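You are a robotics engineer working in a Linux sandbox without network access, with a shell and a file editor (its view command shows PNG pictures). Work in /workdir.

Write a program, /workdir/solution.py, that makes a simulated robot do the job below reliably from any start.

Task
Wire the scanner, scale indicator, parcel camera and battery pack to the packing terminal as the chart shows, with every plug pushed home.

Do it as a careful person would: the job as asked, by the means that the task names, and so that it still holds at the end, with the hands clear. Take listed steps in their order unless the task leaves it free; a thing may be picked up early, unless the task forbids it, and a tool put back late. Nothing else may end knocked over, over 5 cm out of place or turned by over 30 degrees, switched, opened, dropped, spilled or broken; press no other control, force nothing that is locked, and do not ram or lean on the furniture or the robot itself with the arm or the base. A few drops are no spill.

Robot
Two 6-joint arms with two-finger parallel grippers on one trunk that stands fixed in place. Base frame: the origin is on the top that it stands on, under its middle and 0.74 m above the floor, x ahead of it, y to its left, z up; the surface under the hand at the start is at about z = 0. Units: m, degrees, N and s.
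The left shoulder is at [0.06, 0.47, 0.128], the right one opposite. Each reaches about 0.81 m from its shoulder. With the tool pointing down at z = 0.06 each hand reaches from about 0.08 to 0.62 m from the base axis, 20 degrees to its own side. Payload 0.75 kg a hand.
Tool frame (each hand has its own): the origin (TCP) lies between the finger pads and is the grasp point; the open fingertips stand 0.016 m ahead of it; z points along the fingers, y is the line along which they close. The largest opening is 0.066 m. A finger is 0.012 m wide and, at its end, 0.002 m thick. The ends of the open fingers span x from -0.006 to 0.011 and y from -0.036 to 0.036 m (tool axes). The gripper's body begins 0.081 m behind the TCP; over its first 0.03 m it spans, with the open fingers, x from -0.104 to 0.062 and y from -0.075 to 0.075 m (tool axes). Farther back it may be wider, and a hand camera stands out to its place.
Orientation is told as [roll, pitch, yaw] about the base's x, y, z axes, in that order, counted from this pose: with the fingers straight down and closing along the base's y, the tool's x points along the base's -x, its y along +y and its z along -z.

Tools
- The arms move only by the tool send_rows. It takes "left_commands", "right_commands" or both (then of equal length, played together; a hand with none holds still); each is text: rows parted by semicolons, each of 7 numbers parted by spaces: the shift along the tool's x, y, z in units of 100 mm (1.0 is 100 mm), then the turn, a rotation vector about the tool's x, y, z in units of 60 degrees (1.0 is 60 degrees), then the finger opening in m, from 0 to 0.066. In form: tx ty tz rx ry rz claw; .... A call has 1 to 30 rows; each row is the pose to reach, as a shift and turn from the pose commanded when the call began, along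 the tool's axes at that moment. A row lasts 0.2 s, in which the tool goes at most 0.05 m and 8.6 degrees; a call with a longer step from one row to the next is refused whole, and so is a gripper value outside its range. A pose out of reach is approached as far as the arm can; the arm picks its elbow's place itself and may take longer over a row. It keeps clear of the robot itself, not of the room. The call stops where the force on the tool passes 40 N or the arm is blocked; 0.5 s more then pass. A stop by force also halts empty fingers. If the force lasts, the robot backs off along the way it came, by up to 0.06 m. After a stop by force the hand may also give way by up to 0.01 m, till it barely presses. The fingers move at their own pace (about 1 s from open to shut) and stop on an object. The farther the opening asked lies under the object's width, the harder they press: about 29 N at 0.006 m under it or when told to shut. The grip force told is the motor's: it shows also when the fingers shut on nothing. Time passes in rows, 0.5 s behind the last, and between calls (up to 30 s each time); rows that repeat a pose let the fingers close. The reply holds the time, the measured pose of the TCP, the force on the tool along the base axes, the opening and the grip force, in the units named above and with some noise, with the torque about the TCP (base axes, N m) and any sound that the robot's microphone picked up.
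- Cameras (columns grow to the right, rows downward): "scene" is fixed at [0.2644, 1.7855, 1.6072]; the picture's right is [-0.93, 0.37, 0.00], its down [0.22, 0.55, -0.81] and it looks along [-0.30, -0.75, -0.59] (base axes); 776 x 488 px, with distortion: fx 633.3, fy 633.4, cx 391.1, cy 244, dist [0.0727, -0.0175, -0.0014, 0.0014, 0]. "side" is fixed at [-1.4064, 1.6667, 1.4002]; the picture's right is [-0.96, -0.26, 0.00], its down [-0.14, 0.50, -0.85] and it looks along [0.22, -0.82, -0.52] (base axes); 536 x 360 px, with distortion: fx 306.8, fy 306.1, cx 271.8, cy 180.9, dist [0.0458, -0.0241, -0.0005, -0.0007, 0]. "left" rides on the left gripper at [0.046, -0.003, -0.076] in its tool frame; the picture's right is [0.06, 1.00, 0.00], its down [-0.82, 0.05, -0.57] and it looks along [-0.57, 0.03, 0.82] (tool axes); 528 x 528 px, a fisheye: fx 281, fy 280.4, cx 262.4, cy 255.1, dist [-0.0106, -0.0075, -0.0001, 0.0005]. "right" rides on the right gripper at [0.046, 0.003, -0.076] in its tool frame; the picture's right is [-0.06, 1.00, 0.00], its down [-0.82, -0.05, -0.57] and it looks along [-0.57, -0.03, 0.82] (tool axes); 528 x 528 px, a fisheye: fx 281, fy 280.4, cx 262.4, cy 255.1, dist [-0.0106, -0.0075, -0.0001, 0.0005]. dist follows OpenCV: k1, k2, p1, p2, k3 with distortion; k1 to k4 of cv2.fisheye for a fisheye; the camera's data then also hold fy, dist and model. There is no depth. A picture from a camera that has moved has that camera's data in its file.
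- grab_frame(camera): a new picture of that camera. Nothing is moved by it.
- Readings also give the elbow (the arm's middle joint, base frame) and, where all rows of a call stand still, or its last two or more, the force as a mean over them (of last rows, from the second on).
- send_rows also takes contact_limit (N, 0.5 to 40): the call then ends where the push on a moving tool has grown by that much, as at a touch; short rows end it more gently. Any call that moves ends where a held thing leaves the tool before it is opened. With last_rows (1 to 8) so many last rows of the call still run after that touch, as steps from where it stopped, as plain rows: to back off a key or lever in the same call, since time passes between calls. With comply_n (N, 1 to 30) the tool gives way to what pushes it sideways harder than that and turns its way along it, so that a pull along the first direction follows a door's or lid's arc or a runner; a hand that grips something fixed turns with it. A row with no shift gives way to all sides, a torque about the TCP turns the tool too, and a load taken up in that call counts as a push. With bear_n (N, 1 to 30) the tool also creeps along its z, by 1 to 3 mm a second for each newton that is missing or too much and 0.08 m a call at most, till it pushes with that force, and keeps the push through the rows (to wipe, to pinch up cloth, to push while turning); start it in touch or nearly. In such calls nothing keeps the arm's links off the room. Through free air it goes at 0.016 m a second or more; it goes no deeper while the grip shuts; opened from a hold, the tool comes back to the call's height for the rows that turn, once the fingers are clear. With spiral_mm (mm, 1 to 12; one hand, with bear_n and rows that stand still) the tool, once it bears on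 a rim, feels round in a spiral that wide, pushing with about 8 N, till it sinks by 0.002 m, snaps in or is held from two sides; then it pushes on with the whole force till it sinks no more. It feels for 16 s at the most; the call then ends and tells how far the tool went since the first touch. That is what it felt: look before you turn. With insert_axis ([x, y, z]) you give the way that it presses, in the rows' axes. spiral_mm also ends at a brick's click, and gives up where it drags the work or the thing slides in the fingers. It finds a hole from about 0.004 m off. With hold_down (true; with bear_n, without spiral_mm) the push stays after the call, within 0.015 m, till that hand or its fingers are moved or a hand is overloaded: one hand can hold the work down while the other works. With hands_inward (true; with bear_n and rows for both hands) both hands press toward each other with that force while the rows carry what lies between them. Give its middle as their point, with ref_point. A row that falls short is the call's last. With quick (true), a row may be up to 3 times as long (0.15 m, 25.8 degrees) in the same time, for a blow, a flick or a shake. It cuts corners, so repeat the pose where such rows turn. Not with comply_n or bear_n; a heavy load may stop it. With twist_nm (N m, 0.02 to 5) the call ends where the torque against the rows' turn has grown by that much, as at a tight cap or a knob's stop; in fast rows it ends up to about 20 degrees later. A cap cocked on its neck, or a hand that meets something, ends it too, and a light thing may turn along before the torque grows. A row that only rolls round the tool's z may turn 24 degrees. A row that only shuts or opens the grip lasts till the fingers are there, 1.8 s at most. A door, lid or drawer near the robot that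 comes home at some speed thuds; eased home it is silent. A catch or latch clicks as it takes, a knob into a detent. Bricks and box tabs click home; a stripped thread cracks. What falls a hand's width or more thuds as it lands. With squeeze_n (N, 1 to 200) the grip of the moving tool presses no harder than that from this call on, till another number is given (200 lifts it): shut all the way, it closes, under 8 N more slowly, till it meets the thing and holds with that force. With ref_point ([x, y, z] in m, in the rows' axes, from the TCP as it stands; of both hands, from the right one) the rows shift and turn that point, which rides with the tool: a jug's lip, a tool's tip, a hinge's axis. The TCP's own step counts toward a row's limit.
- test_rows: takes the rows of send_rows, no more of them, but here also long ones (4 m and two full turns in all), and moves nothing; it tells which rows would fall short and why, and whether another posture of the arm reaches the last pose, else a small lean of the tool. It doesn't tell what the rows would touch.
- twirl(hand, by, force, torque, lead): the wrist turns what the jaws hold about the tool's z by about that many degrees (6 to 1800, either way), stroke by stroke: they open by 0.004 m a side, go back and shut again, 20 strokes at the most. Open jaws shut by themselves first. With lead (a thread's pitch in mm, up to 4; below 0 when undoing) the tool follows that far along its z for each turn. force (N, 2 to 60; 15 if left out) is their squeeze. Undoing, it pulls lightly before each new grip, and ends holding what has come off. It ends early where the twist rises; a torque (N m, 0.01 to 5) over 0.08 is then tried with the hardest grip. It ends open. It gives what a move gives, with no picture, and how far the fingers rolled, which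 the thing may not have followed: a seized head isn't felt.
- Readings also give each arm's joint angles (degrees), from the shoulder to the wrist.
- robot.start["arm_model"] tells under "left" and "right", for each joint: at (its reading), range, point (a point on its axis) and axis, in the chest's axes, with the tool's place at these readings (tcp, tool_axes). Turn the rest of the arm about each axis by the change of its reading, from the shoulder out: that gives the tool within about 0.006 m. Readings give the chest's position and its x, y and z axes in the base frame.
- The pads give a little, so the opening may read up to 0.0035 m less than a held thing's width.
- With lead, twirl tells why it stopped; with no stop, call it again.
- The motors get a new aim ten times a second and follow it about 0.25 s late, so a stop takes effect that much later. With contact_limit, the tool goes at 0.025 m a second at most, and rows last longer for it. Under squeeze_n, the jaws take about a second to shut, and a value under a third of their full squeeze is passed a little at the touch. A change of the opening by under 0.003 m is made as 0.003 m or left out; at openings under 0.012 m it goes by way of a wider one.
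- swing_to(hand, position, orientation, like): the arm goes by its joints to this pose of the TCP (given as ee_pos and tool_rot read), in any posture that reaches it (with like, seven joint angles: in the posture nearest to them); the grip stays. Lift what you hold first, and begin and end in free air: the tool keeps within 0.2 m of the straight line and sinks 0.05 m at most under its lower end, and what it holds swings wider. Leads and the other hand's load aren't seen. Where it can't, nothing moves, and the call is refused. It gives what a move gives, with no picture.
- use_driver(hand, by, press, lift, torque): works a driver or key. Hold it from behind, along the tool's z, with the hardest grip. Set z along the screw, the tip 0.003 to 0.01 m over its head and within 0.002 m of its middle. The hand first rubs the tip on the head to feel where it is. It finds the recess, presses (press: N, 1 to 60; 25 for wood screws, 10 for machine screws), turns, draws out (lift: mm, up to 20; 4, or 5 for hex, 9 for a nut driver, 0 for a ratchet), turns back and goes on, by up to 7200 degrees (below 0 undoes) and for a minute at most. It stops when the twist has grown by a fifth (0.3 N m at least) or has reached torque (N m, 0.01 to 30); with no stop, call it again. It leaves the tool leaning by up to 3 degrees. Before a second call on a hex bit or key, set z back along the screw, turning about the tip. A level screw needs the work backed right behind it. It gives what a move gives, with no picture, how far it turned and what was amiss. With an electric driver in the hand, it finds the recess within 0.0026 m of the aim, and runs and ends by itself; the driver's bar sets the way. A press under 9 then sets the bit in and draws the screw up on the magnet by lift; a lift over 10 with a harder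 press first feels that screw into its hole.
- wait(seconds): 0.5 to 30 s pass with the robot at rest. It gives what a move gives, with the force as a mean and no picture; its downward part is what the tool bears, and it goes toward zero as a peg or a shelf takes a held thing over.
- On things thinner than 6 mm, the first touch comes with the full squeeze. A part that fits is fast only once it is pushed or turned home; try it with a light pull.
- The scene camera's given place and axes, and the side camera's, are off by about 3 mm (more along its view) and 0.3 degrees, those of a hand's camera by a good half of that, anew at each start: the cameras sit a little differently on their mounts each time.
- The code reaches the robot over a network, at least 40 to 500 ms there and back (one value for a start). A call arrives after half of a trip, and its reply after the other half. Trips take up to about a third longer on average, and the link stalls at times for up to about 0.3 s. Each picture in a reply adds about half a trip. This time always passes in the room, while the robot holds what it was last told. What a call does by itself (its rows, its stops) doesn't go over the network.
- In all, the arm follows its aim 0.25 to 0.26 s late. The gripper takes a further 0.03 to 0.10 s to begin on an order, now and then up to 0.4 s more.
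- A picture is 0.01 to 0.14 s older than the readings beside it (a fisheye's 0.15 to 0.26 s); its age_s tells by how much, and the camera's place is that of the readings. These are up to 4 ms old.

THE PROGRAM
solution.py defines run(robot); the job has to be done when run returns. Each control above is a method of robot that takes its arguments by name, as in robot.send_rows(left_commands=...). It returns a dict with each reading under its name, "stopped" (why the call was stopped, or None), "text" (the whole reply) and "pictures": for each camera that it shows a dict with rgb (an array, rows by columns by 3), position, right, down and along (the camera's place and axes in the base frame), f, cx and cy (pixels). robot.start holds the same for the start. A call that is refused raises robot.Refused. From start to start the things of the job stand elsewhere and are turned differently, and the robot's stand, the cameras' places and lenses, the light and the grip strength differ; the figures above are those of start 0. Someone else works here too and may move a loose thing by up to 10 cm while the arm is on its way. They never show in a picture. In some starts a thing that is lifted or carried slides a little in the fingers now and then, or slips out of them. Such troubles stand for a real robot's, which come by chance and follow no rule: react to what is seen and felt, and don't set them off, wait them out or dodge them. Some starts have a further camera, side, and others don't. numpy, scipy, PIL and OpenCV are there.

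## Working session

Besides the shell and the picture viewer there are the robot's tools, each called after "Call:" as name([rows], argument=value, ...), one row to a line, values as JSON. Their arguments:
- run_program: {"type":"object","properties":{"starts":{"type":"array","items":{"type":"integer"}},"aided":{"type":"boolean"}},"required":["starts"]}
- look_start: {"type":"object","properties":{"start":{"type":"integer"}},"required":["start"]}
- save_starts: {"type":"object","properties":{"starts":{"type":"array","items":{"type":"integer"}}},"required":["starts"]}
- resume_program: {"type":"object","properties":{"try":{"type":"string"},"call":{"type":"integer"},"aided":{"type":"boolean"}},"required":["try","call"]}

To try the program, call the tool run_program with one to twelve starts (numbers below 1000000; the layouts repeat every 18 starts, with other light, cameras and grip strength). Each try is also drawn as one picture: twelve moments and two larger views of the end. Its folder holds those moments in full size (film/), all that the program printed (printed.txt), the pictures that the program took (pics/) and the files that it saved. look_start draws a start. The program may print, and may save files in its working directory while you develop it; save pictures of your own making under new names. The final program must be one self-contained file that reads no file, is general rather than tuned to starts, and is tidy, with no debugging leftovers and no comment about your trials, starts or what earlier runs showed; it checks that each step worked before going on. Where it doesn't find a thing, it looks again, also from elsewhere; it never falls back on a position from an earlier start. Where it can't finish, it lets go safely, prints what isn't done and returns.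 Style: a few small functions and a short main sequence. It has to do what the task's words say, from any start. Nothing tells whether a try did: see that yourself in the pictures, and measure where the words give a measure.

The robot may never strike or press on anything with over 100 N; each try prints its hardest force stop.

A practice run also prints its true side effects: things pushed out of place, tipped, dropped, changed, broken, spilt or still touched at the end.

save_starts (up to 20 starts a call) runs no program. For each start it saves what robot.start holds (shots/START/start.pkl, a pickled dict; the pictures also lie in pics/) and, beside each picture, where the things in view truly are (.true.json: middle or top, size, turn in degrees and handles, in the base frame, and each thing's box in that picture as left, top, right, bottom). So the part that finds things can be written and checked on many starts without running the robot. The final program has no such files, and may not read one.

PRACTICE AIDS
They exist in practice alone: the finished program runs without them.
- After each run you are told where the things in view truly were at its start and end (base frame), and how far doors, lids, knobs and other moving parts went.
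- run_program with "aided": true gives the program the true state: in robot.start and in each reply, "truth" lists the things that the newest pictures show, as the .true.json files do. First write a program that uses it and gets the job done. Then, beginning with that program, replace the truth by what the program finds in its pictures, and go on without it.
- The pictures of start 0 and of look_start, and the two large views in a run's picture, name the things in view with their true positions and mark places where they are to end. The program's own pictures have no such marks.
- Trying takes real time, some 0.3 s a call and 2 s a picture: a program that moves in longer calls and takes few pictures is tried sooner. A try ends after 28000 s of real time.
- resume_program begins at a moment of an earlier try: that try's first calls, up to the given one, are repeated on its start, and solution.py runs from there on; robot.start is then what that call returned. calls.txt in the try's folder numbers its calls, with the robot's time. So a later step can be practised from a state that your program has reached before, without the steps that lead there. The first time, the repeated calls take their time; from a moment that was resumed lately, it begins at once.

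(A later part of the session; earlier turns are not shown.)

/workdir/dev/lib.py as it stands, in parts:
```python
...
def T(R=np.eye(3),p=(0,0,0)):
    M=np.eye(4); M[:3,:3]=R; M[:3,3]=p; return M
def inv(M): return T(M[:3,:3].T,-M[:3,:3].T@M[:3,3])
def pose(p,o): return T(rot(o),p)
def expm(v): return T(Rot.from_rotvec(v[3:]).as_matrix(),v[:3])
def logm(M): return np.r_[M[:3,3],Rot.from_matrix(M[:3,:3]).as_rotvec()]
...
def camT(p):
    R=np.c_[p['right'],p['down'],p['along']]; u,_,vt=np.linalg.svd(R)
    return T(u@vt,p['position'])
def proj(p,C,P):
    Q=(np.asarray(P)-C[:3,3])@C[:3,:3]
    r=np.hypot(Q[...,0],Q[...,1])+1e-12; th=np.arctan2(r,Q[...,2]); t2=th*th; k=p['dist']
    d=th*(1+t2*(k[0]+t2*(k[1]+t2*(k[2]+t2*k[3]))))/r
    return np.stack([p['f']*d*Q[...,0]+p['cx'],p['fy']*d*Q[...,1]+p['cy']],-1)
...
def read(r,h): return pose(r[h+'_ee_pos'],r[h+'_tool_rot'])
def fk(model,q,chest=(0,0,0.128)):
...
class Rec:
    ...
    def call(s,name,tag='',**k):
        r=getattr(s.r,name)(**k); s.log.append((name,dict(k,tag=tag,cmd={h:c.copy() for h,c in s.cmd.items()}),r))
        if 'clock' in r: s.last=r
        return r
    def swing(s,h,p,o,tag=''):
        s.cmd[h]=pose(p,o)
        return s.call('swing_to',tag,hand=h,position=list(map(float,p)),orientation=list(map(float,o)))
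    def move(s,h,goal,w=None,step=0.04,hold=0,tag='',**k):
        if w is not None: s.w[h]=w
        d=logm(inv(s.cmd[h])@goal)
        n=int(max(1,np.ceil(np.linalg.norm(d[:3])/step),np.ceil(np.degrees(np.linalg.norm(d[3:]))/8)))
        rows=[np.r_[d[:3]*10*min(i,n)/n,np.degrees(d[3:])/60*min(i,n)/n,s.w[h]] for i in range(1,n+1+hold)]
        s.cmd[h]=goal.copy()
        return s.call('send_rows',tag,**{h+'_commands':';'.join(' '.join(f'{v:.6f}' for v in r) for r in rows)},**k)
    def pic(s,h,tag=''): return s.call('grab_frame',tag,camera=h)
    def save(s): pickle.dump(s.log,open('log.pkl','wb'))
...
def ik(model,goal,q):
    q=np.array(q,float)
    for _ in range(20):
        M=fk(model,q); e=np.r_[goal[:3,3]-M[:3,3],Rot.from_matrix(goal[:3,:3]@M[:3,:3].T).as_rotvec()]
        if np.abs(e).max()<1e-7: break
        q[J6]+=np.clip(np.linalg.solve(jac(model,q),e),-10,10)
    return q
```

View /workdir/view/a.png

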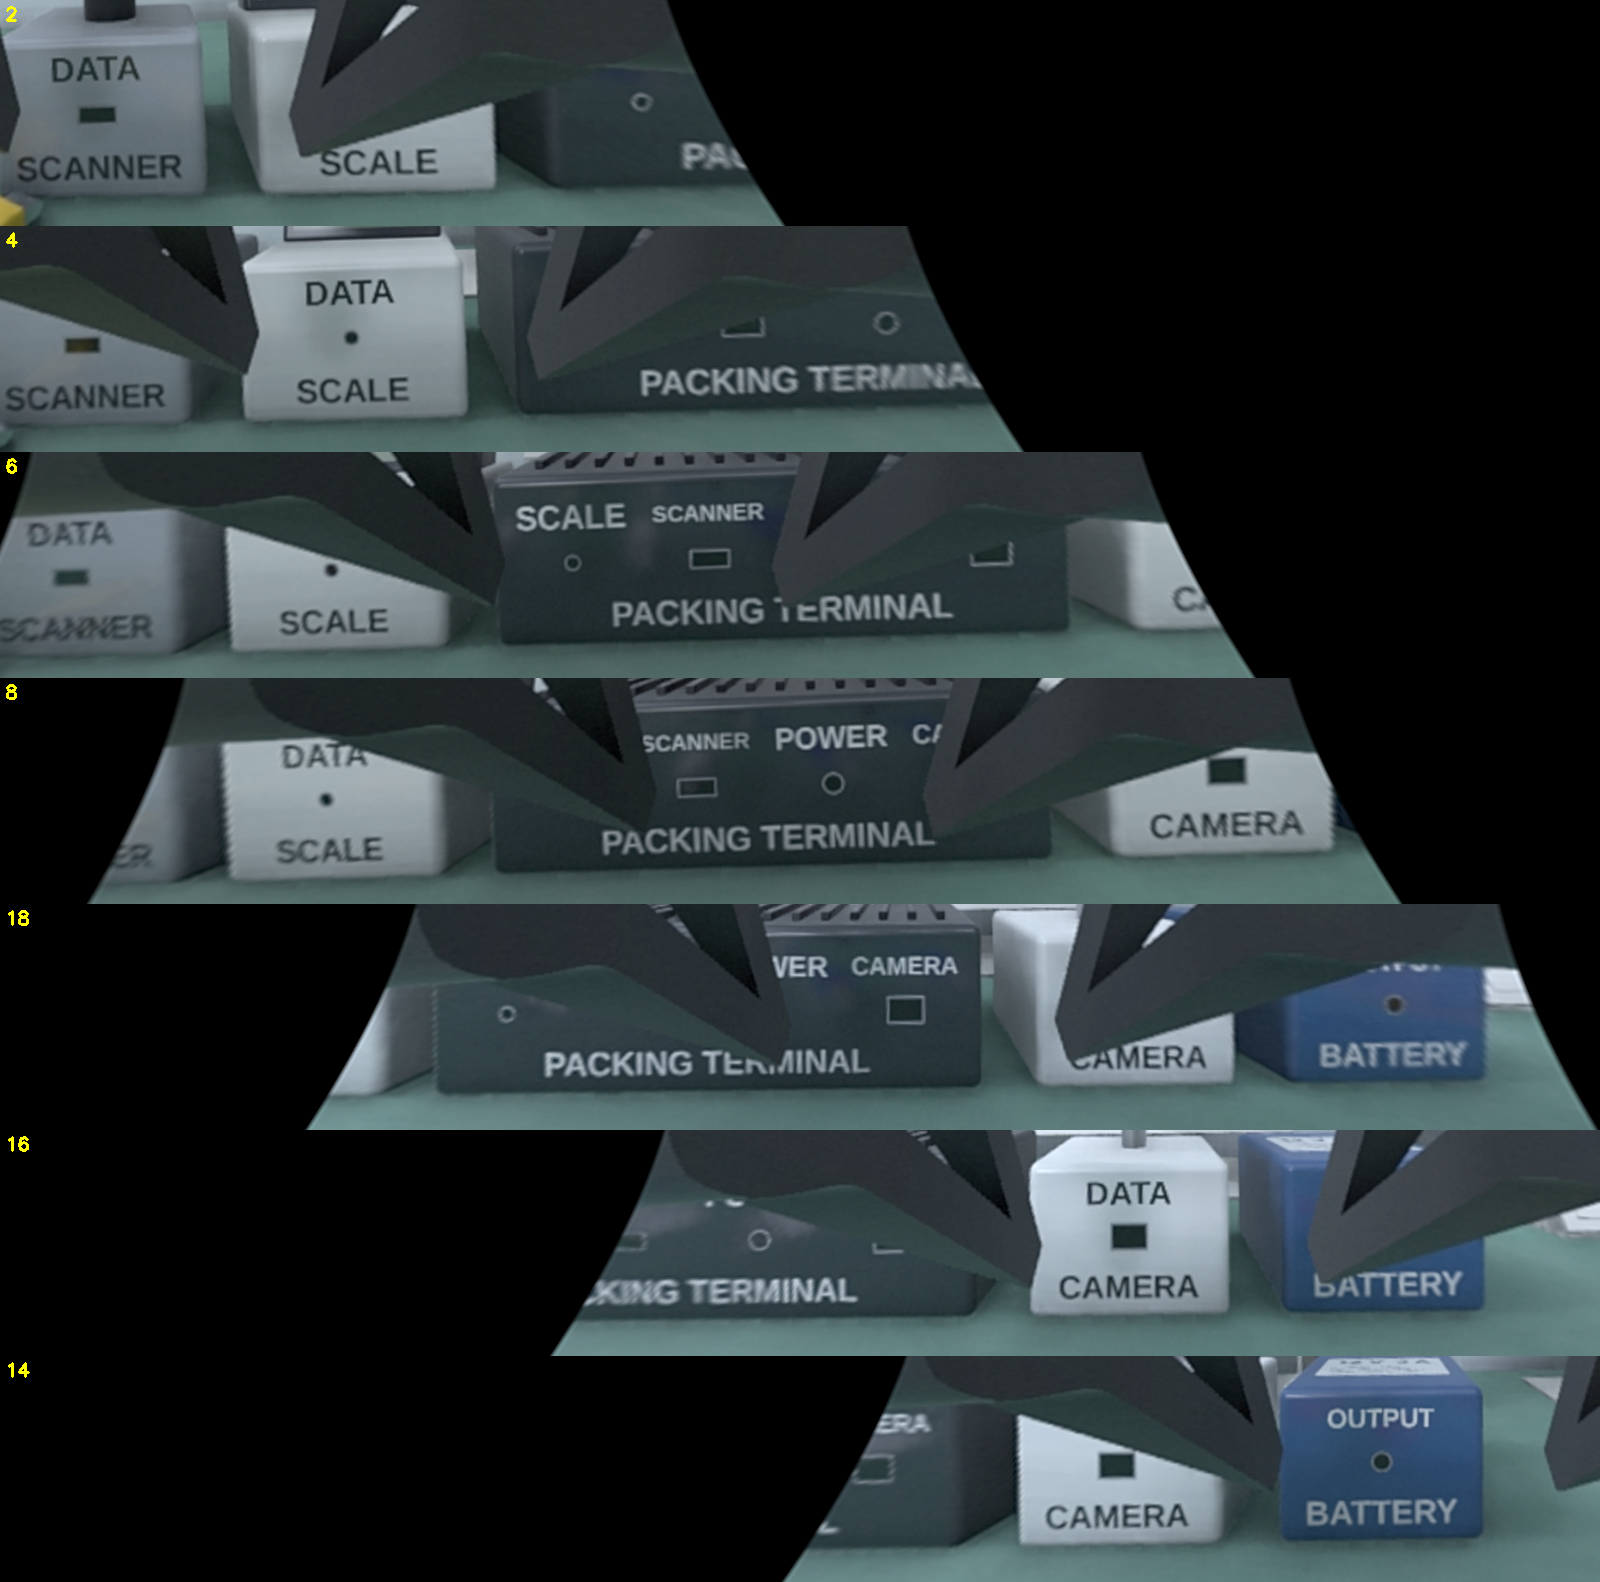

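```bash
cd /workdir; cat > dev/row.py <<'E'
from lib import *
from functools import lru_cache
from scipy.optimize import least_squares
# advance, ink left, ink right in 1/1409 cap heights
METRIC={'A':(1479,51,1425),'B':(1479,137,1386),'C':(1479,84,1423),'D':(1479,137,1393),'E':(1366,137,1286),'G':(1593,84,1467),
'I':(569,137,432),'K':(1479,137,1460),'L':(1251,137,1188),'M':(1706,137,1569),'N':(1479,137,1341),'O':(1593,84,1507),'P':(1366,137,1296),
'R':(1479,137,1437),'S':(1366,59,1286),'T':(1251,23,1229),'U':(1479,123,1353),'W':(1933,2,1931),'Y':(1366,35,1333),' ':(569,0,0)}
KERN={'AT':-152,'TA':-152,'PA':-152,'RY':-76}
FINE=0.00005
# text, y, z, cap height, sign
LABELS=[('DATA',.27,.0475,.0093,-1),('SCANNER',.27,.010,.0093,-1),('DATA',.17,.0475,.0093,-1),('SCALE',.17,.010,.0093,-1),
('SCALE',.081,.0475,.009,1),('SCANNER',.027,.0475,.0062,1),('POWER',-.027,.0475,.0082,1),('CAMERA',-.081,.0475,.0068,1),('PACKING TERMINAL',0,.010,.0093,1),
('DATA',-.17,.0475,.0093,-1),('CAMERA',-.17,.010,.0093,-1),('OUTPUT',-.27,.0475,.0075,1),('BATTERY',-.27,.010,.0093,1)]
# y, z, w, h, round, rim
SOCK=[(.27,.03,.0135,.006,0,0),(.17,.03,.005,.005,1,0),(.081,.03,.005,.005,1,1),(.027,.03,.0145,.007,0,1),(-.027,.03,.008,.008,1,1),(-.081,.03,.014,.0105,0,1),(-.17,.03,.0135,.010,0,0),(-.27,.03,.008,.008,1,1)]
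@lru_cache(None)
def skeleton(ch):
    im=np.zeros((400,400),np.uint8); cv2.putText(im,ch,(40,340),cv2.FONT_HERSHEY_SIMPLEX,12,255,1)
    P=np.argwhere(im)[:,::-1].astype(float); lo,hi=P.min(0),P.max(0)
    return (P-(lo+hi)/2)/np.maximum(hi-lo,1)
def word(text,cap):
    """ink image at FINE, letter boundaries; centre of ink at the image centre"""
    u=cap/1409; x=0; spans=[]
    for i,ch in enumerate(text):
        a,l,r=METRIC[ch]; spans.append((x+l,x+r)); x+=a+KERN.get(text[i:i+2],0)
    mid=(spans[0][0]+spans[-1][1])/2
    W=int((x*u+0.012)/FINE)//2*2+1; H=int((cap+0.012)/FINE)//2*2+1
    im=np.full((H,W),255,np.uint8)
    for ch,(l,r) in zip(text,spans):
        if ch==' ': continue
        P=skeleton(ch)*[max(r-l-295,0)*u,(1409-240+(40 if ch in 'CGOS' else 0))*u]+[((l+r)/2-mid)*u,0]
        Q=np.round(P/FINE+[W//2,H//2]).astype(int); im[Q[:,1],Q[:,0]]=0
    k=np.ones((int(240*u/FINE)|1,int(290*u/FINE)|1),np.uint8)
    k=cv2.getStructuringElement(cv2.MORPH_ELLIPSE,k.shape[::-1])
    return cv2.dilate(255-im,k).astype(np.float32)/255,[((l-mid)*u,(r-mid)*u) for l,r in spans]
def marks(labels=LABELS,socks=SOCK,chunk=2):
    out=[]
    for li,(text,y,z,cap,sg) in enumerate(labels):
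        im,sp=word(text,cap); H,W=im.shape
        n=len(text); k=max(1,round(n/chunk/1.0)) if chunk else 1
        for part in np.array_split(np.arange(n),k if not chunk else n//chunk):
            a,b=sp[part[0]][0],sp[part[-1]][1]; c=(a+b)/2
            out.append(dict(id=('L',li,int(part[0])),y=y-c,z=z,off=c,im=im*sg,cx=W//2+c/FINE,cy=H//2,w=b-a+0.002,h=cap+0.004))
    if chunk:
      for si,(y,z,w,h,rd,rim) in enumerate(socks):
        N=601; g=(np.arange(N)-N//2)*FINE; X,Y=np.meshgrid(g,g)
        d=np.hypot(X,Y)-w/2 if rd else np.maximum(abs(X)-w/2,abs(Y)-h/2)
        im=(abs(d)<0.0004)*1.0 if rim else (d<0)*-1.0
        out.append(dict(id=('S',si,0),y=y,z=z,off=0,im=im.astype(np.float32),cx=N//2,cy=N//2,w=w+0.005,h=h+0.005))
    return out
def template(m,res):
    key=('t',res)
    if key not in m:
        w,h=int(m['w']/res)|1,int(m['h']/res)|1; s=res/FINE
        b=cv2.GaussianBlur(m['im'],(0,0),s*0.9)
        X,Y=np.meshgrid((np.arange(w)-w//2)*s+m['cx'],(np.arange(h)-h//2)*s+m['cy'])
        m[key]=cv2.remap(b,X.astype(np.float32),Y.astype(np.float32),cv2.INTER_LINEAR)
    return m[key]
def gray(p):
    if 'g' not in p: p['g']=p['rgb'].astype(np.float32).mean(2)
    return p['g']
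def flat(p,C,y,z,w,h,res,x=0,img=None):
    Y,Z=np.meshgrid(y-(np.arange(w)-w//2)*res,z-(np.arange(h)-h//2)*res)
    uv=proj(p,C,np.stack([Y*0+x,Y,Z],-1)).astype(np.float32)
    return cv2.remap(gray(p) if img is None else img,uv[...,0],uv[...,1],cv2.INTER_CUBIC)
def peak(S):
    _,v,_,(i,j)=cv2.minMaxLoc(S)
    if i in (0,S.shape[1]-1) or j in (0,S.shape[0]-1): return 0,i,j
    f=lambda a,b,c:(a-c)/(2*(a-2*b+c)-1e-9)
    return v,i+f(*S[j,i-1:i+2]),j+f(*S[j-1:j+2,i])
def match(p,C,M,reach,thr=0.7):
    out=[]
    for m in M:
        P=np.array([0,m['y'],m['z']]); uv=proj(p,C,[P,P+[0,.001,0],P+[0,0,.001]])
        if np.hypot(*(uv[0]-264))>275 or uv[0].min()<5 or uv[0].max()>523: continue
        px=0.001/np.sqrt(abs(np.linalg.det(uv[1:]-uv[0])))
        if px>0.0016: continue
        res=0.0003 if px<0.00042 else 0.0005 if px<0.0008 else 0.0008
        t=template(m,res); n=int(reach/res)+2
        im=flat(p,C,m['y'],m['z'],t.shape[1]+2*n,t.shape[0]+2*n,res)
        v,i,j=peak(cv2.matchTemplate(im,t,cv2.TM_CCOEFF_NORMED))
        if v>thr: out.append((m,proj(p,C,P-[0,(i-n)*res,(j-n)*res]),v))
    return out
def fit(p,C,ms,prior,sig=(.03,.03,.03,.1,.1,.1),fs=0.5):
    P=np.array([[0,m['y'],m['z']] for m,_,_ in ms]); U=np.array([u for _,u,_ in ms])
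    x=np.zeros(6)
    for it in range(12):
        def res(x):
            Cx=C@expm(x); return (proj(p,Cx,P)-U).ravel(),logm(inv(prior)@Cx)/sig
        r,q=res(x); e=np.hypot(*r.reshape(-1,2).T)
        s=max(fs,8*0.6**it); w=np.repeat(1/np.sqrt(1+(e/s)**2),2)/s
        J=np.array([np.r_[(a-r)*w,b-q]/1e-6 for a,b in (res(x+d) for d in np.eye(6)*1e-6)]).T
        x=x-np.linalg.lstsq(J,np.r_[r*w,q],rcond=None)[0]
    return C@expm(x),e
def track(p,C,M,W,reaches=(0.006,0.002,0.001),wide=0.02):
    prior=C
    if wide:
        ms=match(p,C,W,wide,0.5)
        if len(ms)>=1: C,e=fit(p,C,ms,prior,fs=2,sig=(.01,.01,.01,.04,.04,.04))
    for r in reaches:
        ms=match(p,C,M,r)
        if len(ms)<4: return None,[],[]
        C,e=fit(p,C,ms,prior)
    return C,ms,e
E
cat > dev/a4.py <<'E'
import sys; sys.path.insert(0,'dev')
from row import *
import time
np.set_printoptions(precision=2,suppress=True,linewidth=200)
M=marks(); W=marks(chunk=0)
ROW=T(p=[0.428,0.05,0])
pics=[]
L=pickle.load(open('runs/002_start0/log.pkl','rb'))
for i,(n,r) in enumerate(L):
    if n=='pic':
        h=list(r['pictures'])[0]; pics.append((f'2_{i}',h,r['pictures'][h],L[i-1][1]))
L=pickle.load(open('runs/003_start0/log.pkl','rb'))
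for i,(n,k,r) in enumerate(L):
    if n=='grab_frame': pics.append((f'3_{i}',k['camera'],r['pictures'][k['camera']],L[i-1][2]))
out=[]
for tag,h,p,r in pics[:50]:
    C0=inv(T(p=[0,0.02 if h=='right' else 0.0,-0.003])@ROW)@camT(p); t=time.time()
    C,ms,e=track(p,C0,M,W,wide=0.025)
    if C is None: print(tag,'fail'); continue
    D=ROW@C; R=camT(p)
    print(tag,h,len(ms),(e<1).sum(),np.median(e).round(2),np.median([v for _,_,v in ms]).round(2),(D[:3,3]-R[:3,3])*1000,np.degrees(Rot.from_matrix(D[:3,:3]@R[:3,:3].T).as_rotvec()),round(time.time()-t,2))
    if (e<1).sum()>=8: out.append((tag,h,p,r,C))
pickle.dump(out,open('dev/init.pkl','wb'))
E
python3 dev/a4.py
```

```text
2_2 left 8 6 0.39 0.9 [ 15.12 -10.93   6.23] [2.97 2.59 3.22] 0.18
2_4 left 13 8 0.62 0.9 [13.8  -0.8   3.39] [1.69 1.79 0.25] 0.29
2_6 left 17 14 0.32 0.93 [ -1.22   1.53 -12.6 ] [ 1.37 -5.31 -1.  ] 0.27
2_8 left 17 8 1.06 0.88 [10.79 -8.84  2.51] [2.33 1.51 1.21] 0.14
2_10 left 16 16 0.32 0.92 [  3.96 -23.27  -6.72] [ 3.45 -1.96  3.76] 0.12
2_14 right 10 6 0.76 0.91 [  8.02 -22.9    8.79] [-0.08  3.25 -1.83] 0.09
2_16 right 14 8 0.69 0.87 [  9.85 -29.64   9.33] [0.71 3.64 0.25] 0.07
2_18 right 14 14 0.32 0.92 [ -4.39 -34.18  -5.55] [ 1.37 -3.01  1.5 ] 0.1
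2_20 right 18 11 0.55 0.91 [ -9.94 -27.84 -10.71] [ 1.22 -5.2   1.19] 0.06
3_4 left 6 4 0.25 0.92 [ 7.1  -1.59 -2.9 ] [ 1.15 -2.86  0.28] 0.05
3_6 left 10 7 0.84 0.91 [16.08 -6.52  7.84] [2.3  3.91 1.98] 0.04
3_8 left 5 3 0.1 0.84 [  7.72 -16.75  -9.79] [ 4.04 -5.07  5.72] 0.04
3_10 left 9 6 0.99 0.92 [12.05 -6.78  3.27] [1.36 3.75 0.29] 0.04
3_12 left 6 5 0.29 0.93 [ 9.63  3.91 -0.62] [ 0.41 -2.07 -1.71] 0.05
3_14 left 5 5 0.12 0.85 [7.54 4.57 3.9 ] [ 1.34  1.4  -2.43] 0.04
3_16 left 7 6 0.38 0.9 [ 7.42 -1.33 -0.18] [ 1.06 -0.83 -0.92] 0.05
3_18 left 14 11 0.35 0.89 [13.22  0.76  4.96] [ 1.34  2.73 -0.29] 0.06
3_20 left 12 9 0.28 0.91 [ 9.95  0.04 -1.58] [ 1.31 -0.88 -0.04] 0.06
3_22 left 14 8 0.79 0.9 [ 5.14  6.24 -4.15] [ 1.07 -0.37 -2.75] 0.05
3_24 left 16 10 0.62 0.91 [ 5.34 -1.19 -8.69] [ 1.27 -4.38 -0.69] 0.06
3_26 left 12 5 1.23 0.87 [-0.43  3.92  5.24] [-0.44  0.78 -2.19] 0.05
3_28 left 16 7 1.09 0.92 [ 4.08 -6.02 -3.56] [ 1.29 -2.32 -0.06] 0.06
3_30 left 16 13 0.5 0.93 [ -5.22 -16.39  -1.57] [ 2.9  -1.59  1.54] 0.06
3_32 left 14 11 0.47 0.92 [  3.96 -17.76  -8.44] [ 2.91 -4.    3.37] 0.06
3_34 left 17 14 0.53 0.91 [ -5.53 -10.6    1.99] [ 1.26 -0.67 -1.23] 0.06
3_36 left 13 12 0.44 0.92 [  8.66 -20.47  -3.77] [ 3.02 -0.7   3.29] 0.07
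3_38 fail
3_43 right 8 4 0.89 0.91 [  4.73 -22.59   5.23] [-0.42  2.25 -2.19] 0.05
3_45 right 6 6 0.21 0.96 [ -2.6  -34.16  -3.4 ] [ 1.36 -1.69  1.31] 0.04
3_47 right 6 6 0.19 0.95 [ -4.6  -22.04  -9.34] [ 0.05 -5.34 -1.54] 0.04
3_49 right 12 8 0.57 0.88 [ 11.32 -23.5    8.28] [ 0.18  3.24 -1.14] 0.04
3_51 fail
3_53 right 11 8 0.73 0.91 [ 12.84 -27.81  10.52] [ 0.27  3.43 -0.44] 0.04
3_55 right 11 5 1.21 0.89 [  6.25 -25.65   2.82] [ 0.44  2.01 -0.82] 0.05
3_57 right 9 7 0.62 0.88 [  3.3  -32.87   7.21] [1.19 1.51 1.52] 0.05
3_59 right 11 10 0.28 0.92 [  5.44 -31.65   2.39] [1.34 1.25 1.12] 0.06
3_61 right 15 10 0.6 0.9 [  7.72 -37.5    1.5 ] [1.74 1.19 2.72] 0.05
3_63 right 14 12 0.45 0.92 [ -1.72 -29.52  -6.01] [ 1.15 -3.5   1.02] 0.06
3_65 right 10 10 0.25 0.88 [ -8.35 -25.04   7.19] [-0.19 -1.66 -0.86] 0.05
3_67 right 15 9 0.31 0.92 [ -5.29 -25.5   -7.31] [ 1.3  -4.84  0.87] 0.06
3_69 right 18 17 0.43 0.92 [-10.02 -26.72   0.7 ] [ 0.55 -2.37  0.08] 0.05
3_71 right 11 8 0.72 0.9 [ -3.18 -20.1   -6.82] [ 0.63 -3.61 -0.04] 0.06
3_73 right 13 8 0.67 0.92 [ -3.21 -13.75  -6.06] [-0.55 -3.98 -2.89] 0.06
3_75 right 12 8 0.44 0.93 [ -4.01 -13.89  -7.23] [-0.52 -4.61 -2.84] 0.06
3_77 right 26 16 0.87 0.91 [ -6.98 -13.21  -0.15] [-0.73 -2.12 -2.71] 0.06
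3_81 right 6 5 0.36 0.88 [ 6.55 -5.18  3.4 ] [ 0.51  1.51 -9.91] 0.05
3_83 right 6 5 0.14 0.9 [  3.14 -10.48   0.18] [-0.03  0.14 -6.88] 0.06
3_85 right 6 5 0.24 0.88 [ 6.33 -5.    2.56] [ 0.03  1.34 -9.59] 0.06
3_87 right 6 5 0.29 0.87 [ 6.46 -5.76  2.09] [-0.12  1.45 -9.67] 0.06
3_89 right 5 4 0.24 0.89 [ 3.8  -8.92 -0.5 ] [-0.13 -0.06 -7.76] 0.06
```

```bash
cd /workdir; cat > dev/ba.py <<'E'
import sys; sys.path.insert(0,'dev')
from row import *
from scipy.sparse import lil_matrix
np.set_printoptions(precision=2,suppress=True,linewidth=200)
D=[list(d) for d in pickle.load(open('dev/init.pkl','rb'))]
labels=[list(l) for l in LABELS]; socks=[list(s) for s in SOCK]
dev=lambda y: 0 if y>.22 else 1 if y>.12 else 2 if y>-.12 else 3 if y>-.22 else 4
for rnd,reach in enumerate((0.006,0.004,0.002,0.001,0.001)):
    M=marks(labels,socks); obs=[match(d[2],d[4],M,reach,0.75) for d in D]
    nl,ns=len(labels),len(socks); n0=nl*3+ns*2+5
    def point(m,x):
        k,i,_=m['id']; xo=x[nl*3+ns*2+dev(m['y'])]
        if k=='L': return [xo,m['y']+x[3*i]-m['off']*x[3*i+2],m['z']+x[3*i+1]]
        return [xo,m['y']+x[nl*3+2*i],m['z']+x[nl*3+2*i+1]]
    def res(x):
        r=[]
        for k,(d,o) in enumerate(zip(D,obs)):
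            C=d[4]@expm(x[n0+6*k:n0+6*k+6])
            r.append((proj(d[2],C,[point(m,x) for m,_,_ in o])-[u for _,u,_ in o]).ravel())
        g=[x[nl*3+2*i+1]+socks[i][1]-.03 for i in (0,7)]+[x[nl*3+2*2]+socks[2][0]-.081,x[nl*3+2*5]+socks[5][0]+.081,x[nl*3+ns*2+2],x[nl*3+ns*2]-x[nl*3+ns*2+4]]
        return np.r_[np.concatenate(r),np.array(g)*1e5,x[:n0]*3,x[nl*3+ns*2:n0]*(1e4 if rnd<4 else 0)]
    x=np.zeros(n0+6*len(D)); N=len(res(x)); S=lil_matrix((N,len(x)),dtype=int); S[:,:n0]=1; a=0
    for k,o in enumerate(obs): S[a:a+2*len(o),n0+6*k:n0+6*k+6]=1; a+=2*len(o)
    fs=[2,1,.5,.3,.3][rnd]
    from scipy.optimize._numdiff import approx_derivative,group_columns
    G=group_columns(S)
    for it in range(6):
        r=res(x); J=approx_derivative(res,x,method='2-point',abs_step=1e-7,sparsity=(S,G)).toarray()
        w=np.ones(N); w[:a]=1/np.sqrt(1+(r[:a]/fs)**2)
        x-=np.linalg.solve((J*w[:,None]).T@(J*w[:,None])+np.eye(len(x))*1e-3,(J*w[:,None]).T@(r*w))
    r=res(x)[:a]; print(rnd,a//2,np.median(abs(r)),np.percentile(abs(r),90),x[nl*3+ns*2:n0]*1000)
    for i,l in enumerate(labels): l[1]+=x[3*i]; l[2]+=x[3*i+1]; l[3]*=1+x[3*i+2]
    for i,s in enumerate(socks): s[0]+=x[nl*3+2*i]; s[1]+=x[nl*3+2*i+1]
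    for k,d in enumerate(D): d[4]=d[4]@expm(x[n0+6*k:n0+6*k+6])
for l in labels: print(l[0],np.array(l[1:4])*1000)
for s in socks: print(np.array(s[:2])*1000)
by={}
for (m,_,v),e in zip(sum(obs,[]),r.reshape(-1,2)): by.setdefault(m['id'],[]).append(np.r_[e,v])
for k in sorted(by): print(k,len(by[k]),np.median(by[k],0))
pickle.dump((D,labels,socks),open('dev/ba.pkl','wb'))
E
time python3 dev/ba.py
```

```text
0 418 0.07240420430537142 0.1921203923595698 [-0. -0.  0. -0. -0.]
1 451 0.058987927691063646 0.17057508045695613 [-0. -0.  0. -0. -0.]
2 451 0.05574989640378192 0.16709710425944307 [-0. -0.  0. -0. -0.]
3 450 0.05084767012648683 0.1649002696829314 [-0. -0.  0. -0. -0.]
4 450 0.05166392095757999 0.16506163742132005 [-0.16 -0.19  0.   -0.08 -0.16]
DATA [285.19  48.12   9.31]
SCANNER [285.86   9.06   9.14]
DATA [177.71  48.     9.36]
SCALE [178.14   9.21   9.16]
SCALE [81.01 48.14  8.91]
SCANNER [26.99 48.13  6.06]
POWER [-27.12  48.2    8.03]
CAMERA [-80.8   48.27   6.93]
PACKING TERMINAL [-0.24  9.22  9.16]
DATA [-178.     48.1     9.36]
CAMERA [-177.77    9.26    9.14]
OUTPUT [-285.5    48.17    7.39]
BATTERY [-285.88    9.35    9.39]
[285.77  30.  ]
[178.    29.98]
[81.   30.01]
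[26.87 30.02]
[-27.1   30.01]
[-81.    30.04]
[-177.98   30.06]
[-270.   30.]
('L', 0, 0) 1 [0.   0.04 0.93]
('L', 0, 2) 1 [-0.   -0.04  0.93]
('L', 1, 0) 3 [-0.04 -0.04  0.87]
('L', 1, 3) 4 [0.05 0.03 0.91]
('L', 1, 5) 4 [-0.02 -0.02  0.91]
('L', 2, 0) 4 [0.01 0.02 0.96]
('L', 2, 2) 3 [ 0.   -0.03  0.95]
('L', 3, 0) 10 [ 0.01 -0.    0.93]
('L', 3, 3) 13 [-0.01 -0.02  0.94]
('L', 4, 0) 6 [-0.01 -0.06  0.94]
('L', 4, 3) 5 [0.06 0.03 0.94]
('L', 5, 0) 10 [ 0.02 -0.06  0.95]
('L', 5, 3) 11 [-0.01  0.03  0.94]
('L', 5, 5) 12 [0.   0.02 0.93]
('L', 6, 0) 10 [-0.01 -0.    0.94]
('L', 6, 3) 12 [0.01 0.02 0.94]
('L', 7, 0) 15 [-0.04 -0.    0.94]
('L', 7, 2) 12 [ 0.13 -0.12  0.89]
('L', 7, 4) 12 [-0.07  0.08  0.93]
('L', 8, 0) 18 [0.09 0.19 0.94]
('L', 8, 2) 20 [-0.21 -0.05  0.94]
('L', 8, 4) 23 [ 0.04 -0.02  0.95]
('L', 8, 6) 22 [ 0.02 -0.12  0.94]
('L', 8, 8) 22 [0.02 0.04 0.94]
('L', 8, 10) 23 [-0.12 -0.02  0.91]
('L', 8, 12) 25 [ 0.06 -0.06  0.95]
('L', 8, 14) 24 [0.01 0.02 0.95]
('L', 9, 0) 2 [-0.01  0.02  0.95]
('L', 9, 2) 3 [-0.01 -0.02  0.96]
('L', 10, 0) 11 [-0.05 -0.01  0.94]
('L', 10, 2) 10 [ 0.1  -0.12  0.91]
('L', 10, 4) 11 [-0.05  0.12  0.92]
('L', 11, 0) 2 [-0.01 -0.03  0.98]
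('L', 11, 2) 2 [-0.    0.04  0.97]
('L', 11, 4) 2 [ 0.01 -0.01  0.98]
('L', 12, 0) 8 [-0.02 -0.01  0.94]
('L', 12, 3) 6 [ 0.05 -0.03  0.94]
('L', 12, 5) 5 [-0.01  0.    0.95]
('S', 0, 0) 3 [0.03 0.04 0.98]
('S', 1, 0) 9 [-0.07  0.03  0.98]
('S', 2, 0) 8 [-0.03  0.02  0.8 ]
('S', 3, 0) 13 [-0.03 -0.01  0.87]
('S', 4, 0) 14 [0.03 0.03 0.93]
('S', 5, 0) 11 [-0.03  0.06  0.86]
('S', 6, 0) 5 [ 0.1  -0.    0.97]
real	0m7.244s
user	0m9.478s
sys	0m0.168s
```

```bash
cd /workdir; cat > dev/kin1.py <<'E'
import sys; sys.path.insert(0,'dev')
from row import *
np.set_printoptions(precision=2,suppress=True,linewidth=200)
D,labels,socks=pickle.load(open('dev/ba.pkl','rb'))
socks[7][0]=-.2858
M=marks(labels,socks)
L=pickle.load(open('runs/003_start0/log.pkl','rb')); AM=L[0][2]['arm_model']
data=[]
for tag,h,p,r,C in D:
    ms=match(p,C,M,0.001,0.8); m=read(r,h); q=ik(AM[h],m,r[h+'_joint angles'])
    X=inv(m)@camT(p)
    J=jac(AM[h],q)
    data.append((tag,h,p,ms,q,X,C,J))
print(data[0][5], data[-1][5])
def cam(x,h,q,X,J):
    o=5+(0 if h=='left' else 16); q=q.copy(); q[J6]+=x[o:o+6]
    q[[1,3]]+=-x[o+12:o+14]*(J[2,1:3]*100); 
    return fk(AM[h],q)@X@expm(np.r_[x[o+6:o+9]/1000,np.radians(x[o+9:o+12])])
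def res(x,show=False):
    ROW=T(Rot.from_euler('z',x[3],degrees=True).as_matrix(),[x[0],x[1],x[2]]); out=[]
    for tag,h,p,ms,q,X,C,J in data:
        Ct=C.copy(); Ct[:3,3]*=x[4]; Ct=ROW@Ct; Cm=cam(x,h,q,X,J)
        e=np.r_[(Ct[:3,3]-Cm[:3,3])*1000,np.degrees(Rot.from_matrix(Ct[:3,:3]@Cm[:3,:3].T).as_rotvec())]
        if show: print(tag,h,len(ms),e)
        out.append(e/[1,1,1,.3,.3,.3])
    pri=np.tile([2]*6+[1.5]*3+[.2]*3+[2]*4,2)
    return np.r_[np.concatenate(out),x[5:]/pri]
x=np.r_[.43,.05,0,0,1,np.zeros(32)]
s=least_squares(res,x,loss='soft_l1'); x=s.x
res(x,True); print(x[:3]*1000,x[3],x[4]*54); print(x[5:21]); print(x[21:])
E
time python3 dev/kin1.py
```

```text
[[ 0.06 -0.82 -0.57  0.05]
 [ 1.    0.05  0.03 -0.  ]
 [ 0.   -0.57  0.82 -0.08]
 [ 0.    0.    0.    1.  ]] [[-0.06 -0.82 -0.57  0.05]
 [ 1.   -0.05 -0.04  0.  ]
 [ 0.   -0.57  0.82 -0.08]
 [ 0.    0.    0.    1.  ]]
2_4 left 17 [ 0.29  1.18  0.64  0.01  0.12 -0.17]
2_6 left 22 [-0.13  0.39  0.23  0.01 -0.01 -0.08]
2_8 left 23 [-0.57  0.82 -0.15  0.07 -0.15  0.01]
2_10 left 18 [-0.49  0.26  0.   -0.03  0.03  0.02]
2_16 right 16 [-0.42 -1.49  1.17 -0.03  0.41  0.22]
2_18 right 16 [-0.05 -0.84  0.44 -0.03  0.15  0.02]
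2_20 right 20 [ 0.13 -0.04  0.15 -0.03  0.08 -0.03]
3_18 left 15 [-0.01 -0.08 -0.28  0.15 -0.28  0.23]
3_20 left 14 [ 0.74 -0.87  0.31  0.1   0.12  0.17]
3_22 left 12 [-0.19 -0.22 -0.17 -0.04 -0.05 -0.14]
3_24 left 15 [ 0.07 -0.38 -0.45  0.02 -0.06  0.11]
3_30 left 15 [ 0.21 -0.29 -0.17 -0.02 -0.14 -0.05]
3_32 left 16 [ 0.03 -0.29  0.31 -0.18  0.24 -0.04]
3_34 left 19 [ 0.07  0.15 -0.07 -0.1   0.02 -0.08]
3_36 left 13 [ 0.03  0.2  -0.2  -0.07  0.08  0.13]
3_49 right 14 [ 0.38  0.46 -0.83  0.21 -0.36  0.14]
3_53 right 12 [ 0.15 -0.03 -0.07  0.03  0.1   0.07]
3_59 right 14 [ 0.32  0.21  1.02 -0.01  0.65 -0.09]
3_61 right 15 [ 0.62  0.05 -0.95 -0.13  0.18  0.08]
3_63 right 14 [-0.3   0.31 -0.89 -0.02 -0.23 -0.07]
3_65 right 10 [ 0.11  0.06  0.2  -0.01 -0.1   0.07]
3_67 right 17 [ 0.18  0.17  0.29  0.03  0.21 -0.07]
3_69 right 19 [-0.03  0.24 -0.04  0.02 -0.08 -0.02]
3_71 right 15 [-0.52 -0.17 -1.28 -0.07 -0.23 -0.06]
3_73 right 15 [-0.31 -0.14 -0.1   0.03 -0.34 -0.08]
3_75 right 13 [-0.29 -0.17  0.34  0.03  0.03 -0.09]
3_77 right 23 [ 0.    0.09  0.26  0.07 -0.   -0.14]
[415.38  72.83   1.31] 0.44588527527867483 50.21774793927571
[-0.59 -0.27  0.42  1.12  2.11 -0.96  1.83  0.02  0.61 -0.03  0.01  0.   -0.07  0.64  0.    0.  ]
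[ 0.66 -0.11  0.7  -0.05  0.26  1.12 -0.99  0.45 -0.06  0.06 -0.05 -0.01  0.2  -1.01  0.    0.  ]
real	0m3.876s
user	0m3.964s
sys	0m0.108s
```

```bash
cd /workdir; cat > dev/tex.py <<'E'
import sys; sys.path.insert(0,'dev')
from row import *
np.set_printoptions(precision=2,suppress=True,linewidth=200)
D,labels,socks=pickle.load(open('dev/ba.pkl','rb'))
k=50/54
for l in labels:
    l[1]*=k; l[2]=0.03+(l[2]-0.03)*k; l[3]*=k; print(l[0],np.array(l[1:4])*1000)
for s in socks: s[0]=round(s[0]*k/.005)*.005; s[1]=.03
socks[7][0]=-.265
socks=[(s[0],s[1],s[2]*k,s[3]*k,s[4],s[5]) for s in socks]
M=marks(labels,socks)
L=pickle.load(open('runs/003_start0/log.pkl','rb'))
for d in D: d[4][:3,3]=(d[4][:3,3]-[0,0,.03])*k+[0,0,.03]
pickle.dump((D,labels,socks),open('dev/ba2.pkl','wb'))
tiles=[]
for si,s in enumerate(socks):
    best=sorted(D,key=lambda d:np.linalg.norm(d[4][:3,3]-[0,s[0],.03])+2*abs(d[4][1,3]-s[0]))[0]
    p=best[2]; C=best[4]; ms=match(p,C,M,0.001,.8); C,e=fit(p,C,ms,C,fs=.3)
    im=flat(p,C,s[0],0.028,461,721,0.0001,img=p['rgb']); im=(255*(im/255.)**.7).astype(np.uint8)
    for z in range(-5,65,5): cv2.line(im,(0,int(360-(z-28)*10)),(20 if z%10 else 40,int(360-(z-28)*10)),(255,255,0),1)
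    for y in range(-20,25,5): cv2.line(im,(230+y*10,420),(230+y*10,440),(255,255,0),1)
    tiles.append(im)
cv2.imwrite('view/a.png',np.vstack([np.hstack(tiles[:4]),np.hstack(tiles[4:])])[...,::-1])
E
time python3 dev/tex.py
```

```text
DATA [264.06  46.77   8.62]
SCANNER [264.69  10.61   8.46]
DATA [164.55  46.66   8.67]
SCALE [164.94  10.75   8.48]
SCALE [75.01 46.79  8.25]
SCANNER [24.99 46.78  5.61]
POWER [-25.11  46.85   7.43]
CAMERA [-74.82  46.92   6.42]
PACKING TERMINAL [-0.22 10.76  8.48]
DATA [-164.82   46.76    8.66]
CAMERA [-164.6    10.79    8.46]
OUTPUT [-264.35   46.82    6.84]
BATTERY [-264.7    10.88    8.7 ]
real	0m1.199s
user	0m1.214s
sys	0m0.202s
```

View /workdir/view/a.png

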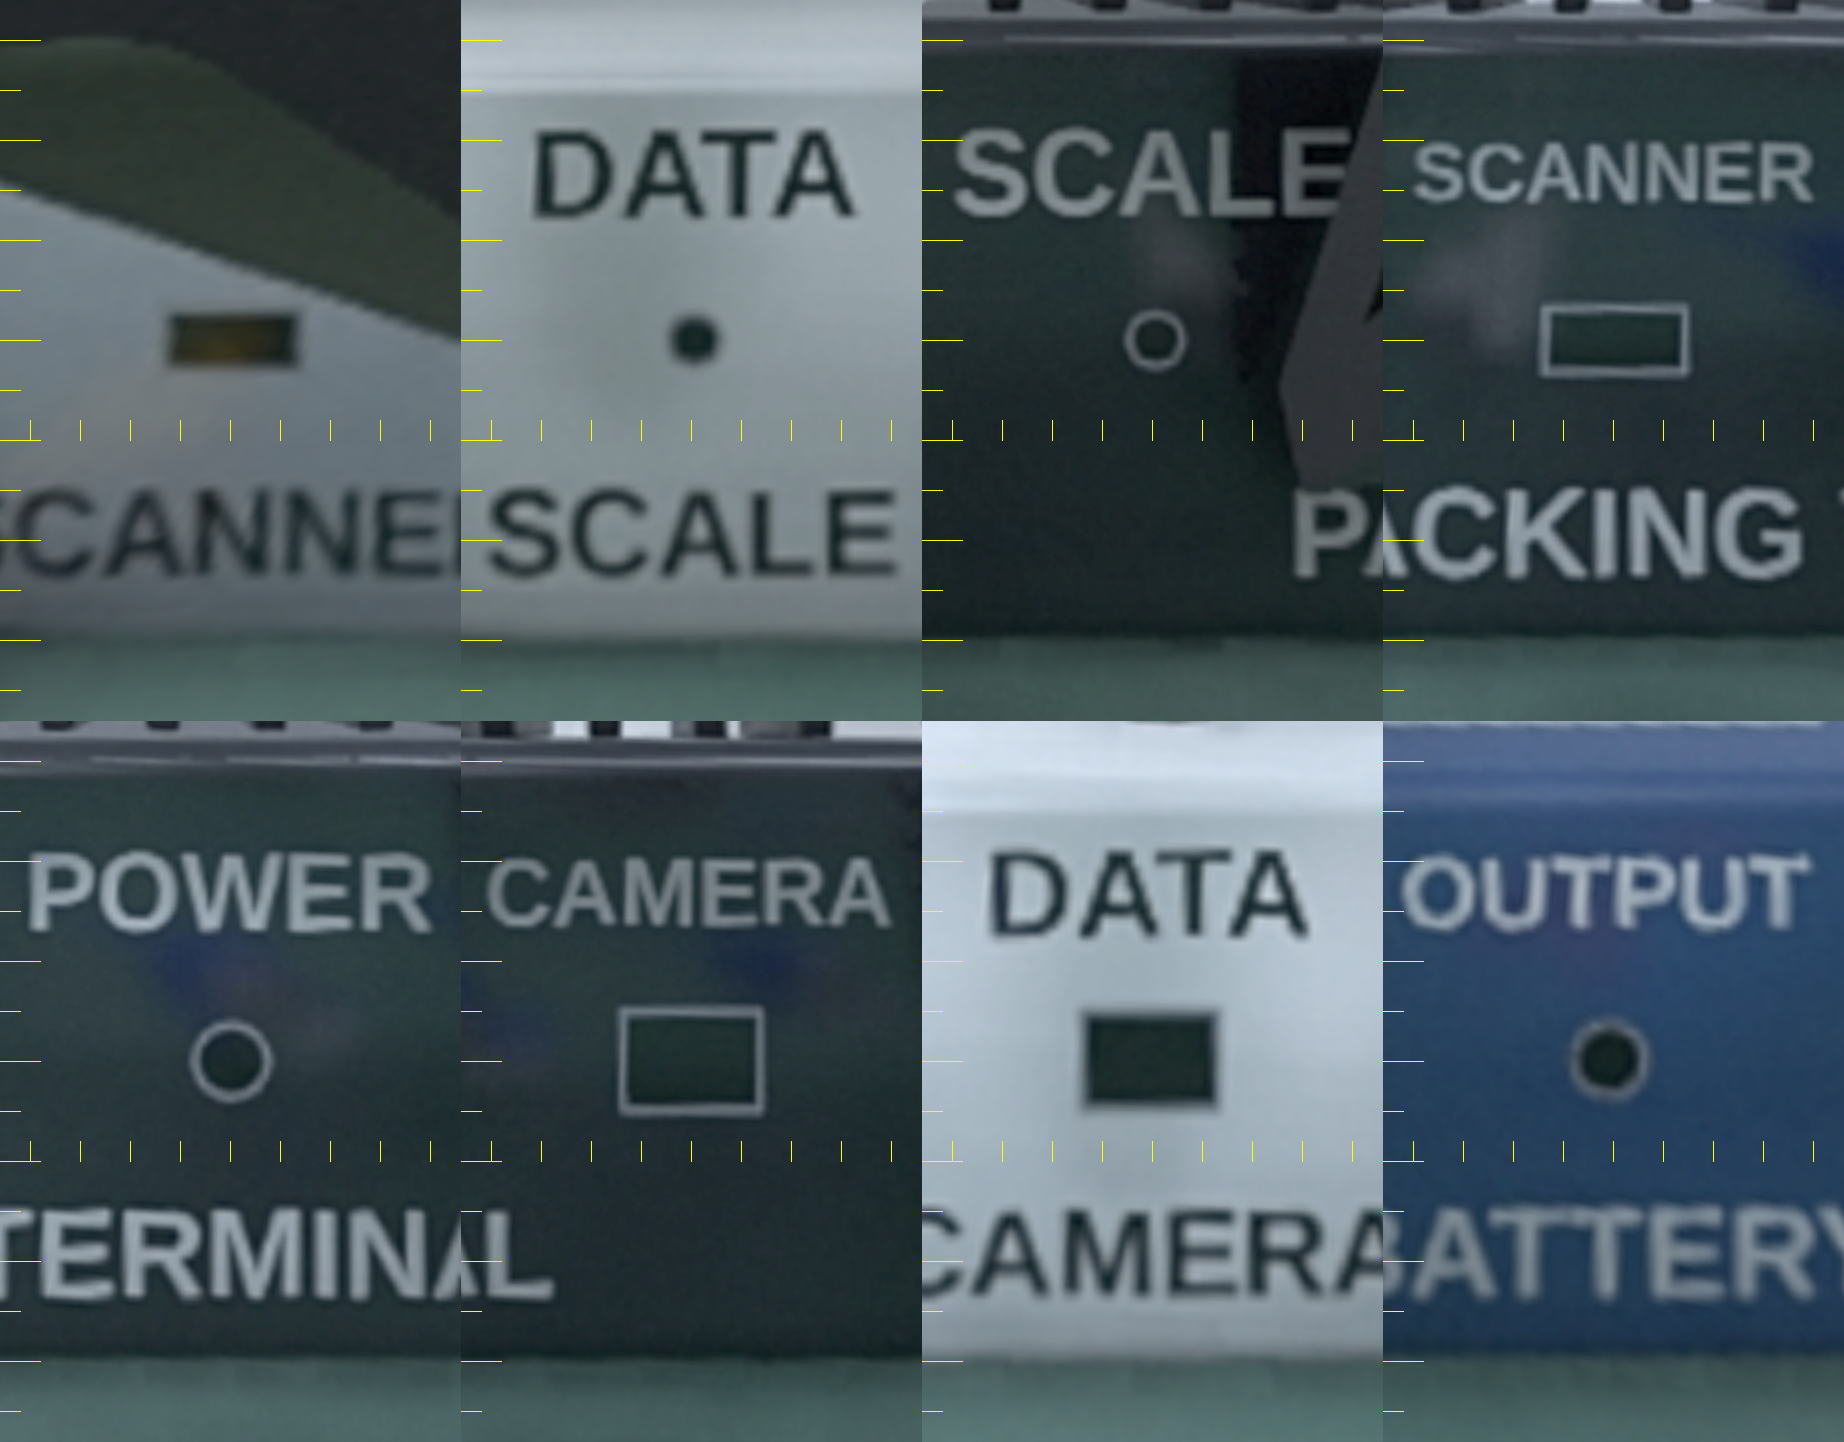

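```bash
cd /workdir; cat > solution.py <<'E'
import sys; sys.path.insert(0,'/workdir/dev')
from lib import *
def run(robot):
    R=Rec(robot); AM=robot.start['arm_model']
    R.swing('right',[0.3,-0.33,0.25],[0,0,0])
    h='left'
    R.swing(h,[0.33,0.12,0.12],[0,-30,0])
    R.move(h,pose([0.35,0.08,0.075],[0,-35,0]),w=0.018)
    q=ik(AM[h],R.cmd[h],R.last[h+'_joint angles']); q0=q.copy()
    d=np.array([1,-1,0,1,1,1,1])*0.2
    for s in [1]*14+[-1]*20+[1]*14:
        q=q+d*s; R.move(h,fk(AM[h],q),tag='step'); R.pic(h,'step')
    rng=np.random.default_rng(1)
    for k in range(8):
        q=q0+rng.uniform(-2,2,7)*[1,.3,0,1,1,1,1]
        R.move(h,fk(AM[h],q),tag='pre')
        amp=np.array([1.0,1.5,0,1.5,1,.7,1])*[1,-1,0,1,1,1,1]
        rows=[]
        for a in [0,1,1,-.8,-.8,.62,.62,-.46,-.46,.32,.32,-.2,-.2,.1,.1,0]:
            e=logm(inv(R.cmd[h])@fk(AM[h],q0+a*amp)); rows.append(np.r_[e[:3]*10,np.degrees(e[3:])/60,.018])
        R.cmd[h]=fk(AM[h],q0)
        R.call('send_rows','dither',left_commands=';'.join(' '.join(f'{v:.6f}' for v in r) for r in rows)); R.pic(h,'dither')
    R.move(h,pose([0.30,0.08,0.10],[0,-30,0]),w=0.066)
    for (x,y,yaw) in ((0.353,0.295,-29),(0.33,0.21,3),(0.314,0.041,-26)):
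        for dy,pit,z in ((0,-30,0.055),(25,-20,0.06),(-30,-10,0.06),(0,10,0.07)):
            R.move(h,pose([x,y,z],[0,pit,yaw+dy])); R.pic(h,'plug')
    R.swing('left',[0.3,0.33,0.25],[0,0,0]); h='right'
    R.swing(h,[0.28,-0.15,0.12],[0,-30,0])
    for (x,y,yaw) in ((0.327,-0.2,35),(0.277,-0.129,35),(0.276,-0.036,-26)):
        for dy,pit,z in ((0,-30,0.055),(25,-20,0.06),(-30,-10,0.06),(0,10,0.07)):
            R.move(h,pose([x,y,z],[0,pit,yaw+dy])); R.pic(h,'plug')
    R.save()
E
```

```text
(no output)
```

Call:
run_program(starts=[0], aided=true)

```text
start 0: the program ran to its end; ended at 143 s after 174 calls; force stops 0; side effects: none; picture: runs/004_start0/film.png
truly, at the start (base frame, m): yellow lead middle [0.276, 0.386, 0.003]; yellow plug middle [0.395, 0.37, 0.006], turned -119.0 degrees; yellow plug middle [0.353, 0.295, 0.006], turned -119.0 degrees; white lead middle [0.219, 0.161, 0.003]; white plug middle [0.33, 0.21, 0.006], turned -87.0 degrees; white plug middle [0.335, 0.124, 0.006], turned -87.0 degrees; blue lead middle [0.193, 0.053, 0.003]; blue plug middle [0.314, 0.041, 0.007], turned -116.0 degrees; blue plug middle [0.276, -0.036, 0.007], turned -116.0 degrees; red lead middle [0.211, -0.229, 0.003]; red plug middle [0.277, -0.129, 0.007], turned -55.0 degrees; red plug middle [0.327, -0.2, 0.007], turned -55.0 degrees; wiring chart middle [0.633, 0.001, 0.165], turned -88.0 degrees; short divider strip middle [0.33, -0.35, 0.033], turned -90.0 degrees; short divider strip middle [0.374, -0.35, 0.033], turned -90.0 degrees; long divider strip middle [0.286, -0.35, 0.033], turned -90.0 degrees
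truly, at the end (base frame, m): yellow lead middle [0.276, 0.386, 0.003]; yellow plug middle [0.395, 0.37, 0.006], turned -119.0 degrees; yellow plug middle [0.353, 0.295, 0.006], turned -119.0 degrees; white lead middle [0.219, 0.161, 0.003]; white plug middle [0.33, 0.21, 0.006], turned -87.0 degrees; white plug middle [0.335, 0.124, 0.006], turned -87.0 degrees; blue lead middle [0.193, 0.053, 0.003]; blue plug middle [0.314, 0.041, 0.007], turned -116.0 degrees; blue plug middle [0.276, -0.036, 0.007], turned -116.0 degrees; red lead middle [0.211, -0.229, 0.003]; red plug middle [0.277, -0.129, 0.007], turned -55.0 degrees; red plug middle [0.327, -0.2, 0.007], turned -55.0 degrees; long divider strip middle [0.286, -0.35, 0.033], turned -90.0 degrees; long divider strip middle [0.242, -0.35, 0.033], turned -90.0 degrees; strip stand middle [0.308, -0.35, 0.011], turned -90.0 degrees; short divider strip middle [0.33, -0.35, 0.033], turned -90.0 degrees
```

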